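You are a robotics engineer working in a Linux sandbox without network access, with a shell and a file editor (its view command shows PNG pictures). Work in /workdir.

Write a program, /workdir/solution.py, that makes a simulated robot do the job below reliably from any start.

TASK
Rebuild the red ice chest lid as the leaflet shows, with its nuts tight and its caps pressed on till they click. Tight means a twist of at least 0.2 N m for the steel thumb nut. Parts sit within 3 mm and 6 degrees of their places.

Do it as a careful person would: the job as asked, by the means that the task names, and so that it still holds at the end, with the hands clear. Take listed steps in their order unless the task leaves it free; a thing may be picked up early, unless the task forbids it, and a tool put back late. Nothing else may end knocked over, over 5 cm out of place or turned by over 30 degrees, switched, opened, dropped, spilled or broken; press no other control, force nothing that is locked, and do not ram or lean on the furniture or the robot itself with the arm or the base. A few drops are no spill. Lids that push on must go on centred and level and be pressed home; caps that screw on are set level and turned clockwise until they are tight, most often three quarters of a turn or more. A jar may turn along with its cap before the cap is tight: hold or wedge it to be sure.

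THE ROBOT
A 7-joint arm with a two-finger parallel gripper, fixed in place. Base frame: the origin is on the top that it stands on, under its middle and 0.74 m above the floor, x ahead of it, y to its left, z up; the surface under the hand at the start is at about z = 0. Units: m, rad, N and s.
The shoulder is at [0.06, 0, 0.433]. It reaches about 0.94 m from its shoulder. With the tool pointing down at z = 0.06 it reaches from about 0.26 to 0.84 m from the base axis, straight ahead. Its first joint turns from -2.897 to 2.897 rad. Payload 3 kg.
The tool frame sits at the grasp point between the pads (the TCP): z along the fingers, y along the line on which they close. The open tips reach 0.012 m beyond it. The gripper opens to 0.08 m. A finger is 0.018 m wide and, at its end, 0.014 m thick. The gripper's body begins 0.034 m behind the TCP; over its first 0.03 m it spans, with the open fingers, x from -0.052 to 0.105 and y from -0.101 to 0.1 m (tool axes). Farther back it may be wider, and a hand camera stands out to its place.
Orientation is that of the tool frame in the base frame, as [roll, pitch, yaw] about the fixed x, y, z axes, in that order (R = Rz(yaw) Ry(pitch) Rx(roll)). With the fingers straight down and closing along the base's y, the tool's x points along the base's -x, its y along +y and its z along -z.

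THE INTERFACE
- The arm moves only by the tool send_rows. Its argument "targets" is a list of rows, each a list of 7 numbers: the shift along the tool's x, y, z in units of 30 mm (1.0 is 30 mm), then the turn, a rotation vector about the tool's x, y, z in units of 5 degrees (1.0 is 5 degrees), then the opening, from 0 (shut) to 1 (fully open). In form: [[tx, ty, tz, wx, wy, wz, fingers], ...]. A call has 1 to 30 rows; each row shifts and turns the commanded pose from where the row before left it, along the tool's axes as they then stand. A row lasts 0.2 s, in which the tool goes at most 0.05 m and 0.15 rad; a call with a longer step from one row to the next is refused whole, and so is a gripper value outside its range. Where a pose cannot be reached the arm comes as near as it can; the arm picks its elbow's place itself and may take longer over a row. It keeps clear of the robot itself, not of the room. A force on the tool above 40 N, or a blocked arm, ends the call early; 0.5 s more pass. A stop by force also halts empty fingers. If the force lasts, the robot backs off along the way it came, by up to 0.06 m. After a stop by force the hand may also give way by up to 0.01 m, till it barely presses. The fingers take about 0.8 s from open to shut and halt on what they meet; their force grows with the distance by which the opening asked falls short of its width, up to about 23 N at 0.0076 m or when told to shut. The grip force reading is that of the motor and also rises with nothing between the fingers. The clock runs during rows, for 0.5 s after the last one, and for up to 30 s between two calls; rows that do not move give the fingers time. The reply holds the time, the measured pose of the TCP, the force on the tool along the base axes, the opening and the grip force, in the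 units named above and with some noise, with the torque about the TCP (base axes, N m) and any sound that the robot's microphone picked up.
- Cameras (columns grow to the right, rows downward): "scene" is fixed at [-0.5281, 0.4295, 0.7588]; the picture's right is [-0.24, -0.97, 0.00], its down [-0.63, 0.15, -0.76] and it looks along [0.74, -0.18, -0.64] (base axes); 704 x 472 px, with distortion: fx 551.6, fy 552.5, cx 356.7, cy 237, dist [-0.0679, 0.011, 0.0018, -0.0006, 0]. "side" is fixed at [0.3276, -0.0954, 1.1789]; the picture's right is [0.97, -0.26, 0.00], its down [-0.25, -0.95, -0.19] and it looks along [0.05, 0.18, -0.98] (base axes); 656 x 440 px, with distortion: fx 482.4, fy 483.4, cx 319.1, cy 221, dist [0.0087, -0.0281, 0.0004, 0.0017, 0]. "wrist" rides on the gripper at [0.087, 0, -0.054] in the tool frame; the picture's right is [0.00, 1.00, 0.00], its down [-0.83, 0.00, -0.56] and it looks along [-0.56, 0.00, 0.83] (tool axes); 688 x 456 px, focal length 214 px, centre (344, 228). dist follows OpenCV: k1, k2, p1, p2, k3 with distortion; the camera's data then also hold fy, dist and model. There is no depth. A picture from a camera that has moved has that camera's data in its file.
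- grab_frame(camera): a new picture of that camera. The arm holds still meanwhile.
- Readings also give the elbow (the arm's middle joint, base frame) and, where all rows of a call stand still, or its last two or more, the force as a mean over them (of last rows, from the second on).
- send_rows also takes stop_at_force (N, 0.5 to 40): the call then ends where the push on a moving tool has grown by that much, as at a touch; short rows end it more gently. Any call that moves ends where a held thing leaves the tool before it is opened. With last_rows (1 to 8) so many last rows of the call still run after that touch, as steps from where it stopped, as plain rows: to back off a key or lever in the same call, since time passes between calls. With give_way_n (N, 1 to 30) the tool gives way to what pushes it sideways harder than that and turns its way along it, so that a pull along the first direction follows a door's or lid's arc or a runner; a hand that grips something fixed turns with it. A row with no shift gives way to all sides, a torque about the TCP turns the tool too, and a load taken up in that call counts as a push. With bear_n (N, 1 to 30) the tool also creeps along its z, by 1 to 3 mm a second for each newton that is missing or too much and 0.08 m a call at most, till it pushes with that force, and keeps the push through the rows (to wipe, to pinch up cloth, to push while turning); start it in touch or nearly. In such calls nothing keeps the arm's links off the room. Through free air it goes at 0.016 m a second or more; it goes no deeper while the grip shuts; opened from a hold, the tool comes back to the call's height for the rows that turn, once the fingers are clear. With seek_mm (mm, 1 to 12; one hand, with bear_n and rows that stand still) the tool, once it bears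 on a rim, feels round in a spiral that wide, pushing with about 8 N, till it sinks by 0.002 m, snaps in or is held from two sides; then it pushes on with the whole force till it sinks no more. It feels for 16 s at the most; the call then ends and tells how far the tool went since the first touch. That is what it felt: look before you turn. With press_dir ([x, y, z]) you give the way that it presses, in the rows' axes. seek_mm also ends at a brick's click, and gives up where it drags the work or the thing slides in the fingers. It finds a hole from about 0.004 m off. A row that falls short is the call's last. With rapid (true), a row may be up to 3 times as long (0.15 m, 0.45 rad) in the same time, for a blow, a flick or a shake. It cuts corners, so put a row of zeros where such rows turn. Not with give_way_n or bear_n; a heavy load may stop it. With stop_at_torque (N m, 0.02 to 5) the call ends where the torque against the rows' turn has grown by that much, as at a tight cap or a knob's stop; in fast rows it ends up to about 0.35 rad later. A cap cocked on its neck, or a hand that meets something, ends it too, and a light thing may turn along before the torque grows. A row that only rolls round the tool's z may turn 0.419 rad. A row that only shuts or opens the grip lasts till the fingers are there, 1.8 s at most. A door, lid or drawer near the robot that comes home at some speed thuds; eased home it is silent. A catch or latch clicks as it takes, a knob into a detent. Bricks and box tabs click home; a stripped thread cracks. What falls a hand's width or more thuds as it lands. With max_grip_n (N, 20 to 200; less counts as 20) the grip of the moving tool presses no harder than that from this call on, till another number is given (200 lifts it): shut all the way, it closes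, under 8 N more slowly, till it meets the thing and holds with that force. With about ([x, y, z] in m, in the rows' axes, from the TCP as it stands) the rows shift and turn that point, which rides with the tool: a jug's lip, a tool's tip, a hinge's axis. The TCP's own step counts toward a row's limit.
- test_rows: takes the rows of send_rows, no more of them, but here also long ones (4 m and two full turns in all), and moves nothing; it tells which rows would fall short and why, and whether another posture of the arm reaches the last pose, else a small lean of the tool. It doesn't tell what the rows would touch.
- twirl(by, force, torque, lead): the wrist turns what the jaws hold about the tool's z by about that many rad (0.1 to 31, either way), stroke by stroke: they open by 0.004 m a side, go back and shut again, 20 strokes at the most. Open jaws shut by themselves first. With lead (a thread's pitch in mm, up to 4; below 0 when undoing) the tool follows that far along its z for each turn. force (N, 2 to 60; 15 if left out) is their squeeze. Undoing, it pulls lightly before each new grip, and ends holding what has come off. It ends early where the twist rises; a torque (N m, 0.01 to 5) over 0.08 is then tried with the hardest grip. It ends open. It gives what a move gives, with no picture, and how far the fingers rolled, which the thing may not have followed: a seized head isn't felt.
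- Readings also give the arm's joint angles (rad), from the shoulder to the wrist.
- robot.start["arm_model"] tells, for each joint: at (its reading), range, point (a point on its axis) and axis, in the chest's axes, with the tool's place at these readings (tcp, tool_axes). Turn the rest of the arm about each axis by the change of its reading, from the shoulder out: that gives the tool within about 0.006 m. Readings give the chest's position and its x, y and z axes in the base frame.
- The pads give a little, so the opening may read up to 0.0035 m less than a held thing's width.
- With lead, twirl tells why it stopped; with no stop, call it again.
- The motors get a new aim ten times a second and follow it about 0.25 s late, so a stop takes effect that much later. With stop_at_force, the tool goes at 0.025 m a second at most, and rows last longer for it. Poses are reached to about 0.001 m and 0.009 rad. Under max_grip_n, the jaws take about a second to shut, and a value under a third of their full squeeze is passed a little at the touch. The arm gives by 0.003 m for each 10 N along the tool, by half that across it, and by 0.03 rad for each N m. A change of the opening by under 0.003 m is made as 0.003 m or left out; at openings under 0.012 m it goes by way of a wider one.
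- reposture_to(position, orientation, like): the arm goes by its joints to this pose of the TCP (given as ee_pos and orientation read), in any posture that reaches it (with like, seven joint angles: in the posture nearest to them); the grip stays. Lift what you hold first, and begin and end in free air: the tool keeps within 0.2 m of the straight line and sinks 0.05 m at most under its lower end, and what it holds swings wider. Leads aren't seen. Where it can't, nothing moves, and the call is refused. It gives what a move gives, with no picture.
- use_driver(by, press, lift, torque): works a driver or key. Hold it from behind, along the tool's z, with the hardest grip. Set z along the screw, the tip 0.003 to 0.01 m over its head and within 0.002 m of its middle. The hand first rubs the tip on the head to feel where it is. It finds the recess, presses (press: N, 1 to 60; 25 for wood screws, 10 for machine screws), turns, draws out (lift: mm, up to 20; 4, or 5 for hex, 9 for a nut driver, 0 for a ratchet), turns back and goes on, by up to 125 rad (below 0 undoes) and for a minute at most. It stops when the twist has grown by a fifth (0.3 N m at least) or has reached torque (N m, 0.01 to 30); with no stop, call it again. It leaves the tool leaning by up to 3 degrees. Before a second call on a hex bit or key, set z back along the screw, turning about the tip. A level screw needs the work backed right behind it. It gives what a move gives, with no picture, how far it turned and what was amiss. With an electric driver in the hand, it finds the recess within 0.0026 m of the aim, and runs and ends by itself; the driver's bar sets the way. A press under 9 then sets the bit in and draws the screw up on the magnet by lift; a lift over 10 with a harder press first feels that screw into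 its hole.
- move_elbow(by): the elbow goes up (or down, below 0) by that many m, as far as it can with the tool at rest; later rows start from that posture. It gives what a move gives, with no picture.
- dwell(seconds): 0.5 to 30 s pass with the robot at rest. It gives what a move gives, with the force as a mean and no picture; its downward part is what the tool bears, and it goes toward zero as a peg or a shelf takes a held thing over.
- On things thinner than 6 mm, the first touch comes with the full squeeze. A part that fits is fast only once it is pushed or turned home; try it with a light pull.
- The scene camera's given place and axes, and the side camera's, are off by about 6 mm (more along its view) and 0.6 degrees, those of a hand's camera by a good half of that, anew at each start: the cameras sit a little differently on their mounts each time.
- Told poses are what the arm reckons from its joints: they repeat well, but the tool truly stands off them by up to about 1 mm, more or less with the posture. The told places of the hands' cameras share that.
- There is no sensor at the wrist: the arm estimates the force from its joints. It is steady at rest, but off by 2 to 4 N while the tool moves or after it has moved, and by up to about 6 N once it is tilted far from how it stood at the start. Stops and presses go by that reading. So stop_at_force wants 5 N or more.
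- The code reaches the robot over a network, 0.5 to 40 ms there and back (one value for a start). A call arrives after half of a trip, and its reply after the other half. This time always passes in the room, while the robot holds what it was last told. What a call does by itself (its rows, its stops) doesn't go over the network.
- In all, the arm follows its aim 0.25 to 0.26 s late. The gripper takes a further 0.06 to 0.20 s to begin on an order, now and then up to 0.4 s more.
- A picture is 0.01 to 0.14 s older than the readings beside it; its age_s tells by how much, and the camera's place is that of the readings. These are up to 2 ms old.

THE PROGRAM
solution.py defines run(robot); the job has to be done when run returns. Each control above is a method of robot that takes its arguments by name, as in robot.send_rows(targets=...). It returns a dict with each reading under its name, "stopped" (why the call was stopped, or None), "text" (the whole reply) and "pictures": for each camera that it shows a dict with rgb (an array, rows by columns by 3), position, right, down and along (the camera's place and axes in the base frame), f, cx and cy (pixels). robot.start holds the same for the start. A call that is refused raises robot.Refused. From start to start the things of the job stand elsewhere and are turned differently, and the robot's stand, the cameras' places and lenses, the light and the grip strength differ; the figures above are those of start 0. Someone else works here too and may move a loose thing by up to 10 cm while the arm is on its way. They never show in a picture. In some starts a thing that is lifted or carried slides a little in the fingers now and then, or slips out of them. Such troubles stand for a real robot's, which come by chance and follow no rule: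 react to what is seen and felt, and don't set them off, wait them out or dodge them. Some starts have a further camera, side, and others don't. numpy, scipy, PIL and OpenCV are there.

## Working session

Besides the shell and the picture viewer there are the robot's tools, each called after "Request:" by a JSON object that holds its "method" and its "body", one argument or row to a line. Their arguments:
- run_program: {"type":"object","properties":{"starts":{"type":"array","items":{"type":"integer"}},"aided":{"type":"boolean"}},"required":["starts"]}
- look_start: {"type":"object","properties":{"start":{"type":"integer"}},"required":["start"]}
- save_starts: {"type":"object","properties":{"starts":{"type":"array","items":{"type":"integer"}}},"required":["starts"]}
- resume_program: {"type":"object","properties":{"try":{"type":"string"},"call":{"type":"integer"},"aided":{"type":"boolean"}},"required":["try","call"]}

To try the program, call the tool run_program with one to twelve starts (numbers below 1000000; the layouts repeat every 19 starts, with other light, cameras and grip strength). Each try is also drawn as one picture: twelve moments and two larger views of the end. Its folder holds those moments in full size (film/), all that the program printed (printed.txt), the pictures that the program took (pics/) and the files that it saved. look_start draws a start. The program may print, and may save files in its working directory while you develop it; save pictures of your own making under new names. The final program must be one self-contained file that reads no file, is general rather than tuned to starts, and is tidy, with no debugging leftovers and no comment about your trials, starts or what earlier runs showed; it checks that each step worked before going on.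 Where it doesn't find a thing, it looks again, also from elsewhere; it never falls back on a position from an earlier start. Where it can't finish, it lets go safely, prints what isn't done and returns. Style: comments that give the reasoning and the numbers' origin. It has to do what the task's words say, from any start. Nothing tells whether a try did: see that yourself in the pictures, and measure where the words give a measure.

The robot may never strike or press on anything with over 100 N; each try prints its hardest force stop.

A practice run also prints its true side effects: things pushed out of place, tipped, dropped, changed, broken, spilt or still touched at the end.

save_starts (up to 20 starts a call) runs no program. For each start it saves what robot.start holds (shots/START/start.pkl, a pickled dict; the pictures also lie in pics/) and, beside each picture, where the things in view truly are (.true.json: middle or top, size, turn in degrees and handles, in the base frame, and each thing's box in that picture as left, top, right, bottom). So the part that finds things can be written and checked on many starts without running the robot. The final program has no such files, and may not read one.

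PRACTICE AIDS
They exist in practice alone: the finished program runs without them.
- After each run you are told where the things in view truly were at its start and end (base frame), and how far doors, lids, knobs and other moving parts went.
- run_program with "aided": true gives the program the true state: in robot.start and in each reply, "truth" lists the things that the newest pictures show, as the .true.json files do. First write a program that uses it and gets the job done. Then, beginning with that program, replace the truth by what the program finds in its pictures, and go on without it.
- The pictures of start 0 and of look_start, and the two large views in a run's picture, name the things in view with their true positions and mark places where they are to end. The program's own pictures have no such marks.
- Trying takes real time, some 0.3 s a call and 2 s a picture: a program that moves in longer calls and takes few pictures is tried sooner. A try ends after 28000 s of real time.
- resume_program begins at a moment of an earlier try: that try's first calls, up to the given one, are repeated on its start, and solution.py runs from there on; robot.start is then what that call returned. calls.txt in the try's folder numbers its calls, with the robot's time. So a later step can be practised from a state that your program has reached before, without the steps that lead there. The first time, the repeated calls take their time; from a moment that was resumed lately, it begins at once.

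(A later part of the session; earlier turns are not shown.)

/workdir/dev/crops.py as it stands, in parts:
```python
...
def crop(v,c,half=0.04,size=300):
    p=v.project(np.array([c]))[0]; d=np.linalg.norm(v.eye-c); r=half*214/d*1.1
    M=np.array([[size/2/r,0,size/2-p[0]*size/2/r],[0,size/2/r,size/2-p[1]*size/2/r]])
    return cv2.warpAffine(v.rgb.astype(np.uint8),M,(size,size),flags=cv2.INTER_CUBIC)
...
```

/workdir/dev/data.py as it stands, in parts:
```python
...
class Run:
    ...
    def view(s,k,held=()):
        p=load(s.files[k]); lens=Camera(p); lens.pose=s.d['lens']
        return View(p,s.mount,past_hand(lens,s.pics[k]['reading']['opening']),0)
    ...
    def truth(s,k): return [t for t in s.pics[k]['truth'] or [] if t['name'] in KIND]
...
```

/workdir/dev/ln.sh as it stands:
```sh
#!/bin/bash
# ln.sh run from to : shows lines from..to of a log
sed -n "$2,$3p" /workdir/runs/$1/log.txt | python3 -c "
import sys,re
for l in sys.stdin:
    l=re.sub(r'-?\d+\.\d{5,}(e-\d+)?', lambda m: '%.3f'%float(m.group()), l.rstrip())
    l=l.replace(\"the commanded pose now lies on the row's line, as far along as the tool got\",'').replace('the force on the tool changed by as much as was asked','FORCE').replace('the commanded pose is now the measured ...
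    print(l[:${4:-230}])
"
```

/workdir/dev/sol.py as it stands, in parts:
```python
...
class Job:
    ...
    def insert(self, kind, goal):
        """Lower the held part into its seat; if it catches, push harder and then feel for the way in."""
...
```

```bash
cd /workdir; sed -n 271,520p dev/src/70_job.py; cat dev/src/80_run.py; cat dev/tail_log.py dev/tail_run.py dev/build.sh
```

```text
        return ends[0] + excess / 2, ends[1] - excess / 2

    def shell_turned(self, stud):
        """Whether a new picture shows the shell turned clockwise about a stud."""
        bench, view, pivot = self.bench, self.eyes.snap(), shift(*stud)
        for angle in np.arange(0, -22, -7) * DEG:
            fit = EdgeFit([view], bench.shell_edges, pivot @ turn(z=angle) @ inverse(pivot) @ bench.shell,
                          (2 * MM, 2 * MM, 0.5 * MM, 0, 0, 4 * DEG), bright=True, pivot=pivot)
            if fit.support > 0.7 and fit.count > 15:
                note("turned", round(fit.support, 2), fit.count, heading(inverse(bench.shell) @ fit.pose) / DEG)
                if heading(inverse(bench.shell) @ fit.pose) > -2.5 * DEG:
                    return False
                bench.shell = shift(z=-fit.pose[2, 3]) @ fit.pose
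                return True
        note("turned?", round(fit.support, 2), fit.count)
        return False

    def screw_down(self, goal, way_left):
        """Turn a nut, which has `way_left` to its seat, stroke by stroke until it is tight.

        It seats after 5.7 to 7 turns, as the thread takes up to a turn to catch. From then on the
        fingers slip on it, at 0.3 to 0.5 N m, or a shell that stands free turns along, at about as
        much. Such a shell is therefore watched after every 10 degrees of the last turns.
        """
        arm, hands, bench = self.arm, self.hands, self.bench
        opening, start = hands.grip.width + 8 * MM, arm.aim
        back, forth = self.turning_room(opening)
        note("room", back / DEG, forth / DEG)
        if forth - back < 25 * DEG:
            arm.vain.append(goal)
            raise Trouble("the hand has no room to turn the nut")
        hands.hold(None)
        free, nearly = apart(bench.shell, bench.nest) > 0.02, THREAD / PITCH - 0.3
        angle, turns, twists, tight = 0.0, (THREAD - way_left) / PITCH, 0, False

        def roll_to(target, sink=0.0, **options):
            nonlocal angle
            stopped = arm.roll(target - angle, sink, **options)
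            if stopped:   # rows turn one way only, so the angle lies between the two ends
                low = min(angle, target) - 0.3
                target = low + (heading(inverse(start) @ arm.aim) - low) % (2 * np.pi)
            angle = target
            return stopped

        for _ in range(150):
            arm.set_fingers(opening)
            roll_to(back, arm.aim[2, 3] - goal[2, 3] + min(turns * PITCH, THREAD - 1 * MM))
            hands.shut("nut")
            if not hands.feels("nut", hands.grip):
                bench.strays.append(Part("nut", shift(*arm.pose[:3, 3])))
                raise Trouble("the nut came off its stud")
            stopped = None
            while angle < forth - 1 * DEG and not (stopped or tight):
                before, step = angle, max(10 * DEG, (nearly - turns) * 2 * np.pi) if free else np.inf
                stopped = roll_to(min(forth, angle + step), stop_at_torque=0.3)
                turns += (angle - before) / (2 * np.pi)
                tight = free and (stopped or turns > nearly) and self.shell_turned(goal[:3, 3])
            # The joints' friction can pass for a twist in one stroke, and a weak grip may never show one.
            twists = twists + 1 if stopped else 0
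            note("turns", round(turns, 2), twists)
            if tight or (turns > nearly + 1.6 and twists > 1) or turns > nearly + 3:
                break
        else:
            raise Trouble("the nut would not turn")
        arm.set_fingers(opening)
        roll_to(0.0)

    def is_seated(self, seat, views):
        """Whether the pictures show the part in its seat, to the task's 3 mm and 6 degrees."""
        bench, part = self.bench, self.placed(seat)
        deck = Box(SHELL_SIZE * (-1, -1, 0), SHELL_SIZE - (0, 0, 1 * MM), bench.shell)
        fit = fit_part(views, part, 4 * MM, [deck])
        change = inverse(part.pose) @ fit.pose
        note("verify", seat.kind, round(fit.support, 2), fit.count, change[:2, 3] / MM, heading(change) / DEG)
        return fit.support > 0.45 and fit.count > 15 and apart(fit.pose, part.pose) < 3 * MM and abs(heading(change)) < 6 * DEG

    def confirm(self, seat):
        """Count a part as mounted if pictures show it so. Nuts and caps have been felt and heard."""
        bench, eyes = self.bench, self.eyes
        bench.mounted.append(seat)
        self.arm.set_fingers(WIDE)
        views = self.persist(eyes.follow_shell, 2)
        spot = self.placed(seat).middle
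        if PERIOD[seat.kind] and not (self.is_seated(seat, views)
                                      or self.is_seated(seat, eyes.look_round(spot, spot[None], (0.12, 0.12)))):
            bench.mounted.remove(seat)
            bench.strays.append(self.placed(seat))
            raise Trouble(f"the {seat.kind} does not show in its seat")
        eyes.portraits = views

    def install(self, seat, way):
        arm, hands, snaps = self.arm, self.hands, self.arm.snaps
        way, change = self.line_up(seat, way)
        goal, part = change @ way.poses[-1], self.placed(seat).within(change)
        self.insert(seat.kind, goal)
        part.pose[:2, 3] += (arm.pose[:2, 3] - goal[:2, 3]) * (apart(arm.pose, goal) > 1.5 * MM)
        if seat.kind == "nut":
            start = arm.aim
            self.screw_down(goal, THREAD)
            if 1.8 < (height := self.press(part)) < 8:
                arm.move(start)
                self.screw_down(goal, min(height * MM, THREAD))
                height = self.press(part)
        else:
            hands.let_go()
            height = self.press(part, snaps if seat.kind == "cap" else -1)
        hands.back_out()
        if not (arm.snaps > snaps or abs(height) < 1.8 if seat.kind == "cap" else abs(height) < 3):
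            self.bench.strays.append(part)
            raise Trouble(f"the {seat.kind} stands {height:.0f} mm off its seat")

    def fell_into(self, seat):
        """Whether a part that was found after some trouble lies in the seat after all."""
        pose = self.placed(seat).pose
        for part in self.bench.loose if PERIOD[seat.kind] else ():
            if part.kind == seat.kind and min(differ(part.pose @ turn(z=k * PERIOD[seat.kind]), pose) for k in (0, 1)) < 7 * MM:
                self.bench.loose.remove(part)
                return True
        return False

    # -- moving the whole --

    def move_whole(self, kind, places, prices=0.0):
        """Carry the shell or the lid to the handiest of the places; gives that place."""
        hands = self.hands
        hands.take(lambda: self.plan_fetch(kind, self.onward_to(kind, places, prices)))
        way = hands.plan_place(places, self.bench.held, hands.grip, prices)
        if way is None:
            raise Trouble(f"the {kind}'s place is out of reach")
        hands.set_down(way, Part(kind, places[way.choice]))
        return places[way.choice]

    def push_home(self, landing):
        """Push the lid off the two cleats that it has landed on, and see that it lies in its nest."""
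        arm, hands, bench = self.arm, self.hands, self.bench
        offset = (inverse(bench.nest) @ landing)[:3, 3]
        arm.set_fingers(0)
        for axis in (1, 0):
            way = self.plan_push(np.sign(offset) * np.eye(3)[axis])
            if way is None:
                raise Trouble("the lid cannot be pushed into its nest")
            arm.travel(way.poses[0], way.posture)
            hands.way_out = list(way.poses[-2::-1])
            if arm.move(way.poses[1], stop_at_force=10):
                raise Trouble("the fingers did not get down beside the lid")
            arm.move(way.poses[2], step=0.004, stop_at_force=18)
            hands.back_out()
        arm.set_fingers(WIDE)
        views = self.eyes.look_round((*bench.nest[:2, 3], DECK), carry(bench.nest, RIM[::4, 0]), (0.17, 0.17))
        fit = EdgeFit(views, bench.shell_edges, bench.nest, (3 * MM, 3 * MM, 6 * MM, 3 * DEG, 2 * DEG, 1 * DEG), bright=True)
        note("home", round(fit.support, 2), fit.count, fit.change * fit.spread / MM)
        if fit.support < 0.6 or differ(fit.pose, bench.nest) > 5 * MM:
            raise Trouble("the lid does not lie in its nest")
        bench.shell = bench.nest

    # -- the job as a whole --

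    def recover(self, trouble):
        """Get the hand free and empty, and look for whatever has gone astray."""
        arm, hands, bench, eyes = self.arm, self.hands, self.bench, self.eyes
        if held := bench.held:
            hands.shut(held.kind)
            if not hands.feels(held.kind, hands.grip):
                hands.hold(None)
                fallen = held.within(arm.pose)
                if held.kind in WHOLE:
                    bench.shell = level(*fallen.pose[:2, 3], heading(fallen.pose))
                else:
                    bench.strays.append(fallen)
        hands.back_out()
        if bench.held:
            hands.carefully()
            seat = next((seat for seat in STEPS if seat.kind == held.kind and seat not in bench.mounted), None)
            hands.put_aside(self.onward(seat) if seat else lambda grip: 0.0)
        arm.set_fingers(WIDE)
        eyes.round_up()
        if isinstance(trouble, Missing):
            eyes.search(trouble.place)
        if held:
            eyes.follow_shell()

    def persist(self, step, tries=10):
        """Do a step, and after any trouble tidy up and try again."""
        trouble = None
        for _ in range(tries):
            try:
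                if trouble:
                    self.recover(trouble)
                return step()
            except Trouble as caught:
                trouble = caught
                say(f"{trouble}; trying again")
        raise trouble

    def mount(self, seat):
        def step():
            if seat not in self.bench.mounted:
                if not self.fell_into(seat):
                    self.install(seat, self.fetch(seat))
                self.confirm(seat)
        self.persist(step)

    def vacate(self, area):
        """Move all parts off an area."""
        def inside(part):
            return part.awry or area.distance(part.spheres[:, :3]).min() < 4 * MM
        self.hands.clear(inside)

    def endangered(self):
        """The small parts that the hand could hardly get at once the lid has grown."""
        bench = self.bench
        near = [part for part in bench.loose if not PERIOD[part.kind] and apart(part.pose, bench.shell) < 0.25]
        bench.mounted = STEPS
        reaches = [self.hands.plan_pick(part, ignoring=bench.loose) for part in near]
        bench.mounted = []
        return [part for part, reach in zip(near, reaches) if reach is None or reach.way.cost > 3]

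    def rebuild(self):
        """Follow the leaflet. Where the robot's stand overhangs the nest, the work is done beside it."""
        bench, hands, eyes = self.bench, self.hands, self.eyes
        eyes.survey(eyes.find_shell())
        eyes.portraits = self.persist(eyes.follow_shell)
        bench.reserved.append(Part("lid", bench.nest).box(0.04))
        cramped = self.hardship(bench.nest) >= Hands.REGRIP
        if cramped:
            site = self.choose_site()
            area = Part("lid", site).box(0.015)
            bench.reserved.append(area)
            self.persist(lambda: self.vacate(area))
            self.persist(lambda: self.move_whole("shell", [site]))
            eyes.portraits = self.persist(eyes.follow_shell)
        self.persist(lambda: hands.clear(self.endangered().__contains__))
        for seat in STEPS:
            self.mount(seat)
        if cramped:
            landing = self.persist(lambda: self.move_whole("lid", *self.landings()))
            self.persist(lambda: self.push_home(landing), 4)

    def finish(self):
        """Leave the hand empty, open and well clear of the work."""
        arm, hands, bench = self.arm, self.hands, self.bench
        hands.back_out()
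        if bench.held and hands.feels(bench.held.kind, hands.grip):
            hands.put_aside()
        hands.hold(None)
        arm.set_fingers(WIDE)
        if bench.shell is not None:
            poses = self.eyes.aims((*bench.shell[:2, 3], DECK), (0.32,))
            self.eyes.look(poses, np.maximum(poses[:, 2, 3] - 0.18, 0))

    def undone(self):
        left = [seat.kind for seat in STEPS if seat not in self.bench.mounted]
        if self.bench.shell is not None and apart(self.bench.shell, self.bench.nest) > 0.01:
            left.append("the lid back in its nest")
        return left


def run(robot):
    job = Job(robot)
    try:
        job.rebuild()
    except Trouble as trouble:
        print(f"Stopped, because {trouble}. Not done: {', '.join(job.undone()) or 'the last check'}.")
    else:
        print("The lid is rebuilt.")
    try:
        job.finish()
    except Trouble as trouble:
        print(f"The hand could not withdraw: {trouble}.")
class Logged:
    """Development only."""
    PLAIN = ("t", "ee_pos", "orientation", "force", "mean force", "ft_torque", "opening", "gripper_force", "joint angles", "elbow", "chest position", "chest axes", "joints allow a turn about the tool's z of")
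    def __init__(self, robot):
        self.r = robot; self.start = robot.start; self.Refused = robot.Refused; self.n = 0
        self.f = open("log.txt", "w"); self.pics = []; self.last = robot.start; self.truth = robot.start.get("truth")
        global say, LOG, note
        np.set_printoptions(suppress=True, precision=2, linewidth=200)
        note = lambda *w: self.note('#', *w)
        LOG = self
        def say(*w):
            print(*w); self.note("## ", *w)
    def note(self, *w):
        print(*w, file=self.f, flush=True)
    def __getattr__(self, name):
        def call(**k):
            self.n += 1
            short = {a: (np.round(np.sum(b, 0)[:6] * [30, 30, 30, 5, 5, 5], 1).tolist() + [round(b[-1][6] * 80, 1), len(b)] if a == "targets" else np.round(b, 3).tolist() if isinstance(b, (list, float)) else b) for a, b in k.items() if a not in ("like", "orientation")}
            try:
                r = getattr(self.r, name)(**k)
            except self.Refused as e:
                self.note(self.n, name, k if name == "reposture_to" else short, "REFUSED", e); raise
            if name == "grab_frame":
                self.truth = r.get("truth"); self.note(self.n, name, "pic", len(self.pics))
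                self.pics.append(dict(n=self.n, truth=self.truth, reading={a: self.last[a] for a in ("ee_pos", "orientation", "opening")}, held=(lambda h: h and (h.kind, h.pose))(self.__dict__.get("job") and self.job.bench.held), shell=self.__dict__.get("job") and self.job.bench.shell))
            elif "ee_pos" in r:
                self.last = r
                extra = " | ".join(l for l in r["text"].split("\n") if l and l.split(":")[0] not in self.PLAIN)
                self.note(self.n, f"t{r['t']:.0f}", name, *short.values(), "->", r["ee_pos"], "F", r.get("mean force", r["force"]), "T", r["ft_torque"], "op", r["opening"], r["gripper_force"], *(["q", np.round(r["joint angles"], 2).tolist()] if name == "reposture_to" else []), "<<" + extra + ">>" if extra else "")
            else:
                self.note(self.n, name, *short.values(), r["text"][:200])
            job = self.__dict__.get("job")
            if job and job.bench.held and r.get("truth") and "ee_pos" in r:
                held = job.bench.held
                T = shift(*r["ee_pos"]); T[:3, :3] = Rotation.from_euler("xyz", r["orientation"]).as_matrix()
                c = (T @ held.box().frame)[:3, 3]
                ts = [t for t in r["truth"] if held.kind.split()[0] in t["name"]]
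                if ts:
                    t = min(ts, key=lambda t: np.linalg.norm(t["centre"] - c))
                    self.note("   inhand", (T[:3, :3].T @ (t["centre"] - c) / MM).round(1), "yaw", round(wrap(t["yaw"] * DEG - heading(T @ held.pose), np.pi) / DEG, 1), "tilt", t["tilt"])
            return r
        return call


_run, _init, _mount, _recover = run, Job.__init__, Job.mount, Job.recover
def run(robot):
    import pickle, time, traceback
    robot = Logged(robot)
    troubles = []
    def dump(job):
        b = job.bench
        return dict(n=robot.n, pic=len(robot.pics), frame=b.frame, nest=b.nest, shell=b.shell, leaflet=b.leaflet, wood=np.packbits(b.wood), bounds=b.bounds,
                    loose=[(p.kind, p.pose.copy(), p.merit) for p in b.loose], mounted=[STEPS.index(p) for p in b.mounted],
                    held=b.held and (b.held.kind, b.held.pose), strays=[(p.kind, p.pose) for p in b.strays],
                    reading={a: job.arm.reading[a] for a in ("ee_pos", "orientation", "opening", "joint angles")})
    def init(self, r):
        _init(self, r); robot.job = self
    def recover(self, trouble):
        troubles.append(dict(dump(self), why=str(trouble)))
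        _recover(self, trouble)
    def mount(self, seat):
        note("=====", seat.kind, "cpu", round(time.process_time()))
        _mount(self, seat)
        for t in robot.truth or []:
            c = carry(inverse(self.placed(seat).pose), [t["centre"]])[0]
            if np.linalg.norm(c) < 0.03 and seat.kind.split()[0] in t["name"]: note("TRUTH", t["name"], c / MM, t["yaw"], t["tilt"], t["foot_top_z"])
    _pick = Hands.pick
    def pick(self, reach):
        g = reach.grip
        note("pick", reach.part.kind, "at", (inverse(self.bench.frame) @ reach.part.pose)[:3, 3] / MM, "cost", round(float(reach.way.cost), 1), "price", round(float(g.price), 1), "lean", round(np.arccos(-reach.way.poses[-1][2, 2]) / DEG), "rough" * g.rough, "awry" * bool(reach.part.awry))
        return _pick(self, reach)
    Job.__init__, Job.mount, Job.recover, Hands.pick = init, mount, recover, pick
    try:
        _run(robot)
    except Exception:
        note(traceback.format_exc()); raise
    finally:
        job = robot.job
        pickle.dump(dict(pics=robot.pics, mount=job.eyes.mount, shell=job.bench.shell, deck=job.eyes.deck_colour, lens=job.eyes.lens.pose, troubles=troubles, end=dump(job)), open("state.pkl", "wb"))
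#!/bin/bash
# build.sh [tail.py ...] : concatenates the sources (and optional development tails) into solution.py
cd /workdir; cat dev/src/*.py > dev/sol.py; cat dev/sol.py "$@" > solution.py; python3 -c "import ast;ast.parse(open('solution.py').read())"
```

```bash
cd /workdir; bash dev/ln.sh 023_start2 990 1135 230
```

```text
   inhand [ 2.7 -0.  -0.3] yaw 0.4 tilt 0
661 t1148 rows [0,0,0,0,0,0,23.4,1] -> [0.4368,-0.0698,0.0549] F [1.38,-0.42,0.48] T [-0.04,-0.16,0.01] op 0.0238 0.0
   inhand [ 2.6 -0.1 -0.3] yaw 0.3 tilt 0
662 t1149 rows [0,0,-29.6,0,0,0,23.4,2] -> [0.4372,-0.0704,0.0843] F [0.3,-0.3,0.1] T [0.03,-0.1,-0.11] op 0.0238 0.0
663 t1150 rows [0,0,0,0,0,0,0,1] -> [0.4372,-0.0706,0.0842] F [0.12,-0.11,-0.05] T [-0.03,-0.13,-0.12] op 0.0 19.5
664 t1150 rows [0.5,0,0,0,0,0,0,1] -> [0.4382,-0.0703,0.0843] F [0.3,-0.2,0.1] T [0.06,-0.06,0.01] op 0.0 19.7
665 t1153 rows [0,0,18.6,0,0,0,0,10] 10 -> [0.4378,-0.0704,0.0702] F [-0.4,-0.7,2.4] T [-0.01,-0.03,0.09] op 0.0 20.0 <<stopped in row 10: FORCE; >>
# pressed [-0.25  0.6   1.2 ]
666 t1154 rows [-0.5,0,-13.8,0,0,0,0,2] -> [0.4374,-0.0708,0.0837] F [0.4,0.7,-0.1] T [0.11,0.15,0.12] op 0.0 19.4
667 t1155 rows [0,0,0,0,0,0,25.4,1] -> [0.4375,-0.0708,0.0837] F [0.48,0.56,-0.17] T [0.12,0.15,0.11] op 0.0252 0.2
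668 t1156 rows [0,0,-20.7,0,0,0,25.4,2] -> [0.4369,-0.0705,0.1049] F [-0.9,1.2,0.0] T [-0.04,-0.16,-0.06] op 0.0252 0.0
669 t1157 rows [0,0,0,0,0,0,80,1] -> [0.4369,-0.0705,0.1047] F [-0.79,1.19,-0.11] T [-0.06,-0.16,-0.06] op 0.0799 0.1
670 t1161 repo [0.424,-0.079,0.155] -> [0.4235,-0.0781,0.155] F [0,0.1,-0.9] T [-0.02,-0.08,-0.15] op 0.0799 0.0 q [-0.22,0.19,0,2.79,0,0.16,-0.73]
671 grab_frame pic 117
672 t1163 repo [0.367,-0.195,0.119] -> [0.3671,-0.196,0.1188] F [1.6,1.3,0.7] T [-0.26,0.01,0.16] op 0.0799 0.2 q [-0.66,0.39,-0.1,2.56,1.16,0.79,0.26]
673 grab_frame pic 118
# follow 0.59 87 [0.3  0.27] -0.041
# follow 0.59 87 [0.3  0.26] -0.042
674 t1166 repo [0.439,-0.02,0.216] -> [0.4386,-0.0199,0.216] F [0,-1.2,0.5] T [0.23,-0.25,0.08] op 0.0799 0.1 q [-0.08,-0.02,0.03,2.79,0,0.37,1.52]
675 grab_frame pic 119
676 t1172 repo [0.463,-0.115,0.216] -> [0.4628,-0.1154,0.2158] F [0.1,0,-1.1] T [0.17,-0.01,0.15] op 0.0799 0.1 q [-0.26,0.07,-0.02,2.67,0,0.4,-2.37]
677 grab_frame pic 120
# follow 0.8 266 [0.19 0.18] -0.025
# verify liner 0.57 667 [ 0.76 -0.7 ] 0.029
# TRUTH lid liner [ 1.19 -0.17 16.  ] -46.0 0 [0.026,0.058]
# ===== cap cpu 169
# pick cap at [ 176. -162.    0.] cost 0.8 price 0.0 lean 0
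678 t1176 rows [0,0,0,0,0,0,31.5,1] -> [0.4628,-0.1153,0.2158] F [0.18,0.06,-0.98] T [0.17,0.01,0.13] op 0.0313 0.1
679 t1178 repo [0.447,-0.31,0.096] -> [0.4465,-0.3099,0.0958] F [0.9,0.9,0.9] T [0.01,0.08,0.05] op 0.0313 0.1 q [-0.69,0.56,0.01,2.35,-0.03,0.23,-2.48]
680 grab_frame pic 121
# inspect [('cap',0.8,41),('nut',0.33,31)] [ 2.01 -0.72  0.  ]
681 t1180 rows [1.2,-1.8,40,0,0,0,31.5,2] -> [0.4485,-0.3113,0.0565] F [-0.3,0,2.0] T [0.07,-0.04,-0.02] op 0.0313 0.0
682 t1182 rows [0,0,35.0,0,0,0,31.5,2] 6 -> [0.4486,-0.3108,0.0209] F [-1.2,0.9,1.9] T [-0.18,-0.28,0.11] op 0.0313 0.1
683 t1183 rows [0,0,0,0,0,0,0,1] 200 -> [0.4485,-0.3108,0.0206] F [-1.31,0.98,1.89] T [-0.14,-0.29,0.05] op 0.017 24.8
684 t1184 rows [0,0,-50,0,0,0,0,3] -> [0.4483,-0.3109,0.0711] F [-0.4,0.2,-0.4] T [0.33,-0.05,0.04] op 0.0 17.9 <<stopped in row 3: the held thing left the tool; >>
   inhand [-3.2  4.7 50. ] yaw -73.6 tilt 0
##  the cap slipped out of the fingers; trying again
685 t1185 rows [0,0,0,0,0,0,0,1] 200 -> [0.4484,-0.311,0.071] F [-0.32,0.14,-0.36] T [0.34,-0.05,0.04] op 0.0 17.9
   inhand [-3.4  4.8 49.9] yaw -73.6 tilt 0
686 t1186 rows [0,0,0,0,0,0,80,1] -> [0.4484,-0.311,0.0709] F [-0.3,0.12,-0.36] T [0.34,-0.08,0.04] op 0.0799 0.1
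687 t1187 rows [0,0,0,0,0,0,80,1] -> [0.4484,-0.311,0.071] F [-0.31,0.13,-0.36] T [0.33,-0.05,0.04] op 0.0799 0.0
688 t1188 repo [0.448,-0.332,0.138] -> [0.4478,-0.3315,0.1376] F [-0.7,0.2,-0.1] T [0.14,-0.19,0.04] op 0.0799 0.1 q [-0.7,0.47,-0.01,2.33,0.01,0.35,-2.29]
689 grab_frame pic 122
690 t1191 repo [0.427,-0.31,0.138] -> [0.4272,-0.3103,0.1378] F [-0.2,-0.6,0.4] T [-0.07,-0.15,0.03] op 0.0799 0.0 q [-0.7,0.42,0,2.43,0,0.29,-0.7]
691 grab_frame pic 123
692 t1194 repo [0.449,-0.345,0.097] -> [0.4493,-0.3445,0.0974] F [-1.4,0.5,1.5] T [-0.08,-0.17,0.03] op 0.0799 0.1 q [-0.98,0.66,0.19,2.09,0.19,0.67,0.6]
693 grab_frame pic 124
# spot [ 0.44 -0.31  0.01] 0.74
694 t1195 repo [0.443,-0.376,0.069] -> [0.4434,-0.3766,0.069] F [-0.7,-0.6,2.1] T [0.01,-0.1,-0.06] op 0.0799 0.0 q [-0.76,0.7,-0.02,2.17,0.03,0.28,0.78]
695 grab_frame pic 125
696 t1198 repo [0.51,-0.308,0.069] -> [0.5103,-0.3082,0.0692] F [0,-0.7,0.1] T [0,-0.1,0.01] op 0.0799 0.0 q [-0.6,0.71,0,2.14,0,0.3,-0.6]
697 grab_frame pic 126
698 t1201 repo [0.442,-0.279,0.056] -> [0.4418,-0.2789,0.0554] F [0.3,0.5,-0.2] T [0,-0.06,0.03] op 0.0799 0.0 q [-0.63,0.65,0,2.37,0,0.12,-2.19]
699 grab_frame pic 127
# studied cap [ 0.44 -0.31  0.01] 0.76 tilt 180.0
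700 t1205 repo [0.424,-0.079,0.155] -> [0.4236,-0.0784,0.1552] F [-0.3,-0.3,0.8] T [0.19,-0.28,0.13] op 0.0799 0.1 q [-0.23,0.19,0.01,2.79,0,0.16,-0.74]
701 grab_frame pic 128
702 t1208 repo [0.367,-0.195,0.119] -> [0.367,-0.1954,0.1185] F [1.5,2.5,0.3] T [-0.22,-0.05,0.06] op 0.0799 0.1 q [-0.67,0.4,-0.09,2.56,1.16,0.79,0.25]
703 grab_frame pic 129
# follow 0.63 93 [-0.1   0.13] 0.003
# follow 0.64 94 [-0.1   0.13] 0.003
704 t1210 repo [0.439,-0.02,0.216] -> [0.4392,-0.0203,0.2157] F [-1.3,-0.8,0.4] T [0.08,-0.3,-0.1] op 0.0799 0.1 q [-0.04,-0.02,-0.01,2.79,0,0.37,1.52]
705 grab_frame pic 130
706 t1216 repo [0.463,-0.115,0.216] -> [0.4631,-0.1152,0.2158] F [1.4,-0.7,0.3] T [0.15,0.12,0.23] op 0.0799 0.0 q [-0.23,0.07,-0.05,2.67,0,0.41,-2.37]
707 grab_frame pic 131
# follow 0.8 267 [-0.15 -0.01] -0.019
# pick cap at [ 172.88 -163.11   16.35] cost 17.2 price 1.6 lean 43 rough awry
708 t1244 rows [0,0,0,0,0,0,31.5,1] -> [0.4631,-0.1152,0.2158] F [1.35,-0.84,0.3] T [0.18,0.13,0.23] op 0.0316 0.1
709 t1246 repo [0.514,-0.231,0.149] -> [0.5143,-0.2315,0.1491] F [0,-0.4,-0.1] T [0.04,-0.2,0.07] op 0.0316 0.1 q [-0.42,0.55,-0.04,2.05,-0.02,0.92,-1.23]
710 t1248 repo [0.488,-0.334,0.069] -> [0.4876,-0.3344,0.0689] F [-2.6,-0.2,0.6] T [0.22,-0.26,-0.07] op 0.0316 0.1 q [-0.59,1.02,-0.06,1.44,-0.03,1.42,-0.1]
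711 grab_frame pic 132
# inspect [('cap',0.82,40)] [-0.33 -0.47  0.  ]
712 t1249 rows [0,-0.6,40,0,0,0,31.5,2] -> [0.4642,-0.3212,0.0399] F [-2.1,-1.0,-0.7] T [0.08,-0.18,-0.26] op 0.0316 0.1
713 t1251 rows [0,0,35.0,0,0,0,31.5,2] 6 -> [0.4439,-0.3096,0.015] F [0.4,-1.3,2.5] T [0.21,0.17,-0.08] op 0.0316 0.1
714 t1252 rows [0,0,0,0,0,0,0,1] 200 -> [0.444,-0.31,0.015] F [-0.44,-1.38,4.12] T [0.23,0.15,-0.11] op 0.0173 24.8
715 t1253 rows [10.2,0,-11.0,0,0,0,0,4] 9 -> [0.4434,-0.3093,0.0285] F [0,-1.3,-1.0] T [0.33,0.28,-0.12] op 0.0173 25.0
716 t1254 rows [34.1,0,-36.6,0,0,0,0,3] -> [0.4427,-0.3089,0.0793] F [-1.0,-1.1,-0.7] T [0.03,-0.07,0.02] op 0.0173 25.1
   inhand [ 0.2 -0.4 -1. ] yaw 59.9 tilt 2
717 t1262 rows [9.4,-6.9,6.1,8.0,-7.4,-165.1,0,30] -> [0.4357,-0.325,0.0689] F [-1.9,0.1,-0.3] T [-0.08,-0.11,-0.12] op 0.0173 24.5
   inhand [ 0.8  0.1 -0.7] yaw 25.3 tilt 73
718 t1263 repo [0.435,-0.324,0.069] -> [0.4359,-0.3241,0.0686] F [-2.2,-0.7,-0.5] T [0.21,-0.12,-0.06] op 0.0173 25.3 q [-0.79,0.78,0.06,1.91,0.02,0.98,-3.04]
   inhand [ 1.1  0.9 -1.3] yaw 25.6 tilt 72
719 t1264 rows [17.6,0,30.2,0,0,0,0,2] -> [0.4355,-0.3247,0.0335] F [-1.1,-0.2,0.0] T [0.25,-0.03,-0.06] op 0.0173 25.1
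   inhand [ 0.9  0.2 -1.3] yaw 25.5 tilt 72
720 t1266 rows [8.0,0,13.8,0,0,0,0,6] 6 -> [0.4351,-0.3245,0.0179] F [-0.7,-0.2,0.5] T [0.17,-0.18,-0.14] op 0.0173 25.3
   inhand [ 0.9  0.8 -0.8] yaw 25.5 tilt 72
721 t1266 rows [-0.6,0,-1.0,0,0,0,0,1] -> [0.4351,-0.3243,0.019] F [-0.9,0,0.3] T [0.07,-0.13,-0.19] op 0.0173 24.5
   inhand [ 1.1  0.9 -0.8] yaw 25.6 tilt 72
722 t1268 rows [0,0,0,0,0,0,23.5,1] -> [0.435,-0.3243,0.0189] F [-0.96,-0.06,0.42] T [0.06,-0.15,-0.2] op 0.0235 0.0
   inhand [21.7 -0.5 -4.8] yaw 30.6 tilt 180
723 t1269 rows [-25.1,0,-43.0,0,0,0,23.5,3] -> [0.4353,-0.3242,0.0686] F [-1.7,-1.6,-0.2] T [0.14,0.06,-0.12] op 0.0235 0.1
724 t1270 rows [0,0,0,0,0,0,80,1] -> [0.4353,-0.3242,0.0685] F [-1.69,-1.6,0.01] T [0.13,0.05,-0.11] op 0.0799 0.0
725 t1272 repo [0.447,-0.344,0.138] -> [0.4458,-0.3439,0.138] F [0.8,0.4,0.7] T [0.06,0.25,-0.18] op 0.0799 0.0 q [-0.74,0.48,0.01,2.31,-0.01,0.36,-2.82]
726 grab_frame pic 133
727 t1275 repo [0.418,-0.336,0.138] -> [0.4186,-0.3357,0.138] F [-0.2,0.4,0.8] T [-0.01,-0.02,0.08] op 0.0799 0.0 q [-0.75,0.43,0,2.4,0,0.3,-1.28]
728 grab_frame pic 134
729 t1279 repo [0.437,-0.324,0.103] -> [0.4376,-0.324,0.1023] F [0,0.3,0.9] T [0.16,0.02,0.02] op 0.0799 0.0 q [-0.7,0.54,0,2.35,0.02,0.25,0.84]
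730 grab_frame pic 135
# spot [ 0.44 -0.33  0.01] 0.54
731 t1280 repo [0.446,-0.364,0.056] -> [0.4457,-0.364,0.0559] F [0,1.0,0.6] T [-0.19,-0.05,-0.08] op 0.0799 0.1 q [-0.77,0.72,0.01,2.18,-0.01,0.24,0.82]
732 grab_frame pic 136
733 t1283 repo [0.475,-0.333,0.056] -> [0.4748,-0.3338,0.0559] F [-1.6,-0.5,0.2] T [0.08,-0.18,0.05] op 0.0799 0.0 q [-0.68,0.72,0,2.17,0,0.26,-0.67]
734 grab_frame pic 137
735 t1286 repo [0.444,-0.304,0.056] -> [0.4447,-0.3045,0.0559] F [0.6,0,-1.3] T [0.11,0.1,-0.05] op 0.0799 0.0 q [-0.66,0.67,0,2.31,0,0.16,-2.24]
736 grab_frame pic 138
# studied cap [ 0.45 -0.34  0.01] 0.68 tilt 0.0
# pick cap at [ 193.19 -180.9     0.  ] cost 0.8 price 0.0 lean 0
737 t1290 rows [0,0,0,0,0,0,31.5,1] -> [0.4447,-0.3046,0.0558] F [0.5,0,-1.28] T [0.12,0.09,-0.06] op 0.0316 0.0
738 t1291 repo [0.445,-0.336,0.096] -> [0.4455,-0.3349,0.0959] F [0.6,-0.5,-0.5] T [0.33,-0.02,-0.05] op 0.0316 0.0 q [-0.72,0.58,0,2.29,-0.01,0.27,-2.27]
739 grab_frame pic 139
# inspect [('cap',0.77,40)] [0.45 0.56 0.  ]
740 t1292 rows [-0.6,-0.5,40,0,0,0,31.5,2] -> [0.4458,-0.3351,0.0557] F [0.7,0.9,0.1] T [-0.14,0.02,0.03] op 0.0316 0.1
741 t1294 rows [0,0,35.0,0,0,0,31.5,2] 6 -> [0.4461,-0.3351,0.0209] F [0.5,0.3,0.0] T [0.06,-0.01,0.03] op 0.0316 0.0
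742 t1295 rows [0,0,0,0,0,0,0,1] 200 -> [0.4461,-0.3351,0.0209] F [0.59,0.23,0.08] T [0.08,0.01,0.04] op 0.017 25.3
743 t1296 rows [0,0,-50,0,0,0,0,3] -> [0.4452,-0.3352,0.0714] F [0.3,-0.1,-0.7] T [0.16,-0.04,0.11] op 0.017 25.1
   inhand [-0.2  0.2 -0. ] yaw 45.1 tilt 180
744 t1302 rows [-246.5,-269.5,-59.9,4.3,8.7,-133.0,0,25] -> [0.3261,0.0012,0.1042] F [0.4,0.5,-0.4] T [0.27,0.12,-0.11] op 0.017 24.7
   inhand [-0.1  0.1 -0.2] yaw 45.0 tilt 179
745 t1302 repo [0.326,0.001,0.104] -> [0.3262,0.0002,0.1036] F [0.6,1.4,-1.0] T [0.11,-0.04,-0.09] op 0.017 25.2 q [0.46,0.47,-0.68,2.89,-1.16,-0.31,-2.92]
   inhand [-0.2 -0.   0.2] yaw 45.6 tilt 179
746 repo {'position': [0.326,0.001,0.104],'like': [-0.039,0.405,-0.238,2.801,-1.624,-0.107,-2.537],'orientation': [3.142,-0.002,0.756]} REFUSED it found no way there; nothing moved
747 grab_frame pic 140
# shell 0.96 45 [-0.63 -1.24  0.06 -4.28] [0.58 0.59 0.49 2.82]
748 t1304 rows [-1.4,0.5,36.0,0,0,0.2,0,3] -> [0.3261,-0.0009,0.0674] F [0.1,0.5,0.3] T [-0.08,0.07,0.22] op 0.017 25.0
   inhand [-0.1 -0.  -0. ] yaw 45.6 tilt 179
749 t1305 rows [0,0,14.0,0,0,0,0,5] 6 -> [0.3262,-0.0001,0.0619] F [-0.2,-0.5,2.9] T [0.09,-0.01,0.15] op 0.017 24.9 <<stopped in row 4: FORCE; >>
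   inhand [-0.  -0.2  0.5] yaw 45.1 tilt 179
# down [0.37 0.11 8.  ]
750 t1306 rows [0,0,-2.0,0,0,0,0,1] -> [0.326,-0.0002,0.0634] F [-0.3,-0.5,0.8] T [0.12,0.07,0.16] op 0.017 25.3
   inhand [ 0.2 -0.2 -0. ] yaw 45.1 tilt 179
751 t1307 rows [0,0,10,0,0,0,0,4] 10 -> [0.326,-0.0002,0.0619] F [-0.6,-0.8,3.5] T [0.05,-0.1,0.11] op 0.017 24.7 <<stopped in row 3: FORCE; >>
   inhand [ 0.2 -0.2  0.5] yaw 45.1 tilt 180
# down [0.17 0.01 8.  ]
752 t1324 rows [0,0,0,0,0,0,0,5] 10 3 [0,-0.002,1.0] -> [0.3285,0.0007,0.061] F [0.4,0.04,8.69] T [-0.08,0.07,-0.01] op 0.017 25.3 <<the tool went since the first touch: [0.0025,0.0011,-0.0006]>>
   inhand [-0.1 -0.6 -0.4] yaw 45.0 tilt 177
# down [2.67 0.91 7.1 ]
753 t1340 rows [0,0,0,0,0,0,0,5] 10 6 [-0.002,-0.002,1.0] -> [0.3305,0.003,0.0596] F [0.29,0.19,8.25] T [-0.14,-0.18,0.22] op 0.017 25.2 <<the tool went since the first touch: [0.0017,0.0024,-0.0013]>>
   inhand [-0.3 -0.4 -1.8] yaw 45.1 tilt 172
# down [4.67 3.21 5.7 ]
##  the cap did not go into its seat; trying again
754 t1341 rows [0,0,0,0,0,0,0,1] 200 -> [0.3305,0.0032,0.0598] F [0.7,1.1,8.58] T [0.19,-0.16,0.08] op 0.017 25.1
   inhand [-0.4 -0.2 -1.6] yaw 45.1 tilt 172
755 t1342 rows [-4.2,-1.3,-44.3,0.1,0,-0.4,0,3] -> [0.3265,0.0004,0.1018] F [0.9,-1.1,-0.5] T [0.18,0.22,0.01] op 0.017 25.6
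   inhand [-0.6 -0.1 -1.6] yaw 44.5 tilt 171
756 t1346 rows [-6.3,104.1,10.6,-2.7,0.6,59.1,0,9] -> [0.3512,-0.1,0.0932] F [0.9,-0.3,-0.1] T [-0.05,0.16,0.09] op 0.017 24.8
   inhand [-0.5 -0.2 -1.2] yaw 44.6 tilt 173
```

```bash
cd /workdir; cat dev/data.py dev/crops.py dev/t_stray.py
```

```text
import sys,pickle,glob,time; sys.path.insert(0,'/workdir/dev')
from sol import *
from cam import save,load
np.set_printoptions(suppress=True,precision=2,linewidth=170)
KIND={'long foam block':'long foam','short foam block':'short foam','lid liner':'liner','hinge leaf':'hinge','latch catch':'latch','steel thumb nut':'nut','press cap':'cap'}
def survey(run):
    d=pickle.load(open(run+'/survey.pkl','rb')); V=[]; T={}
    for p,tr,op,pose in d['log']:
        lens=Camera(p); lens.pose=d['lens']; V.append(View(p,d['mount'],past_hand(lens,op),0))
        for t in tr or []: T[(t['name'],tuple(np.round(t['centre'],2)))]=t
    d['views']=V; d['truth']=list(T.values())
    b=Bench(); b.settle(d['shell'],V,np.log(d['deck'][0]/d['deck'][1])); d['bench']=b
    return d
def tool_pose(r):
    T=shift(*r['ee_pos']); T[:3,:3]=Rotation.from_euler('xyz',r['orientation']).as_matrix(); return T
class Run:
    def __init__(s,name):
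        s.dir='/workdir/runs/'+name; s.name=name; s.d=pickle.load(open(s.dir+'/state.pkl','rb')); s.pics=s.d['pics']
        s.files=sorted(glob.glob(s.dir+'/pics/*_wrist.png'),key=lambda f:int(f.split('/')[-1].split('_')[0]))[1:]
        s.mount=s.d['mount']; s.deck=s.d['deck']
    def view(s,k,held=()):
        p=load(s.files[k]); lens=Camera(p); lens.pose=s.d['lens']
        return View(p,s.mount,past_hand(lens,s.pics[k]['reading']['opening']),0)
    def tool(s,k): return tool_pose(s.pics[k]['reading'])
    def truth(s,k): return [t for t in s.pics[k]['truth'] or [] if t['name'] in KIND]
def true_pose(t):
    kind=KIND[t['name']]; b=Part(kind,np.eye(4)).box()
    return shift(*t['centre'][:2],t['foot_top_z'][0])@turn(z=t['yaw']*DEG)@shift(-b.frame[0,3],-b.frame[1,3],0)
from data import *
def crop(v,c,half=0.04,size=300):
    p=v.project(np.array([c]))[0]; d=np.linalg.norm(v.eye-c); r=half*214/d*1.1
    M=np.array([[size/2/r,0,size/2-p[0]*size/2/r],[0,size/2/r,size/2-p[1]*size/2/r]])
    return cv2.warpAffine(v.rgb.astype(np.uint8),M,(size,size),flags=cv2.INTER_CUBIC)
if __name__=='__main__':
    rows=[]
    for run,ks,c in (('022_start11',(52,53,54,59),(0.521,-0.082,0.041)),('022_start11',(56,57,58,55),(0.702,-0.112,0.009)),('022_start15',(87,88,89,90),(0.432,-0.275,0.012)),('022_start2',(48,49,50,51),(0.55,-0.207,0.012))):
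        R=Run(run); rows.append(np.hstack([crop(R.view(k),np.array(c)) for k in ks]))
    cv2.imwrite('/tmp/a.png',np.vstack(rows)[...,::-1])
from data import *
from crops import crop
import sol
def draw(v,part,c,half=0.04,size=300):
    im=crop(v,c,half,size); p=v.project(np.array([c]))[0]; r=half*214/np.linalg.norm(v.eye-c)*1.1
    rows=part_edges(part.kind)(v,part.pose)
    for q in (v.project(carry(part.pose,rows[:,0]))-p)*size/2/r+size/2: cv2.circle(im,tuple(q.round().astype(int).tolist()),1,(0,255,0),-1)
    return im
if __name__=='__main__':
  rows=[]
  for run,ks,c in (('022_start11',(52,53,54),(0.521,-0.082,0.041)),('022_start11',(56,57,58),(0.702,-0.112,0.009)),('022_start2',(48,49,49),(0.55,-0.207,0.012)),('022_start15',(89,90,90),(0.432,-0.275,0.012))):
    R=Run(run); views=[R.view(k) for k in ks]; b=Bench(); b.frame=b.nest=b.shell=R.pics[ks[0]]['shell']; b.mounted=STEPS[:7]
    t0=time.time(); c=np.array(c); spot=c+(0.004,-0.003,0)
    g=list(ways_to_lie('nut',spot,0.01,[TABLE]+b.cleats()+b.shell_boxes()))
    p=fit_stray(views,g,0.01,b.shell_boxes())
    print(len(g),round(p.merit,2),(p.middle-c)/MM,np.degrees(np.arccos(p.pose[2,2])).round(),round(time.time()-t0,1))
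    rows.append(np.hstack([draw(v,p,c) for v in views]))
  cv2.imwrite('/tmp/a.png',np.vstack(rows)[...,::-1])
```

```bash
cd /workdir/dev; cat > /tmp/c.py <<'EOF'
import sys; sys.path.insert(0,'/workdir/dev')
from crops import *
R=Run('023_start2')
rows=[]
for ks in ((121,125,126,127),(139,136,137,138)):
    c=[t for t in R.truth(ks[1]) if 'cap' in t['name']]
    c=min(c,key=lambda t:np.linalg.norm(t['centre'][:2]-np.array([0.445,-0.32])))
    print(c)
    rows.append(np.hstack([crop(R.view(k),np.array(c['centre']),0.02) for k in ks]))
cv2.imwrite('/tmp/a.png',np.vstack(rows)[...,::-1])
EOF
python3 /tmp/c.py
```

```text
{'name': 'press cap', 'centre': [0.443, -0.309, 0.009], 'size': [0.018, 0.018, 0.017], 'yaw': -119.0, 'tilt': 0, 'foot_top_z': [0.0, 0.017]}
{'name': 'press cap', 'centre': [0.445, -0.335, 0.009], 'size': [0.018, 0.018, 0.017], 'yaw': 45.0, 'tilt': 180, 'foot_top_z': [0.0, 0.017]}
```

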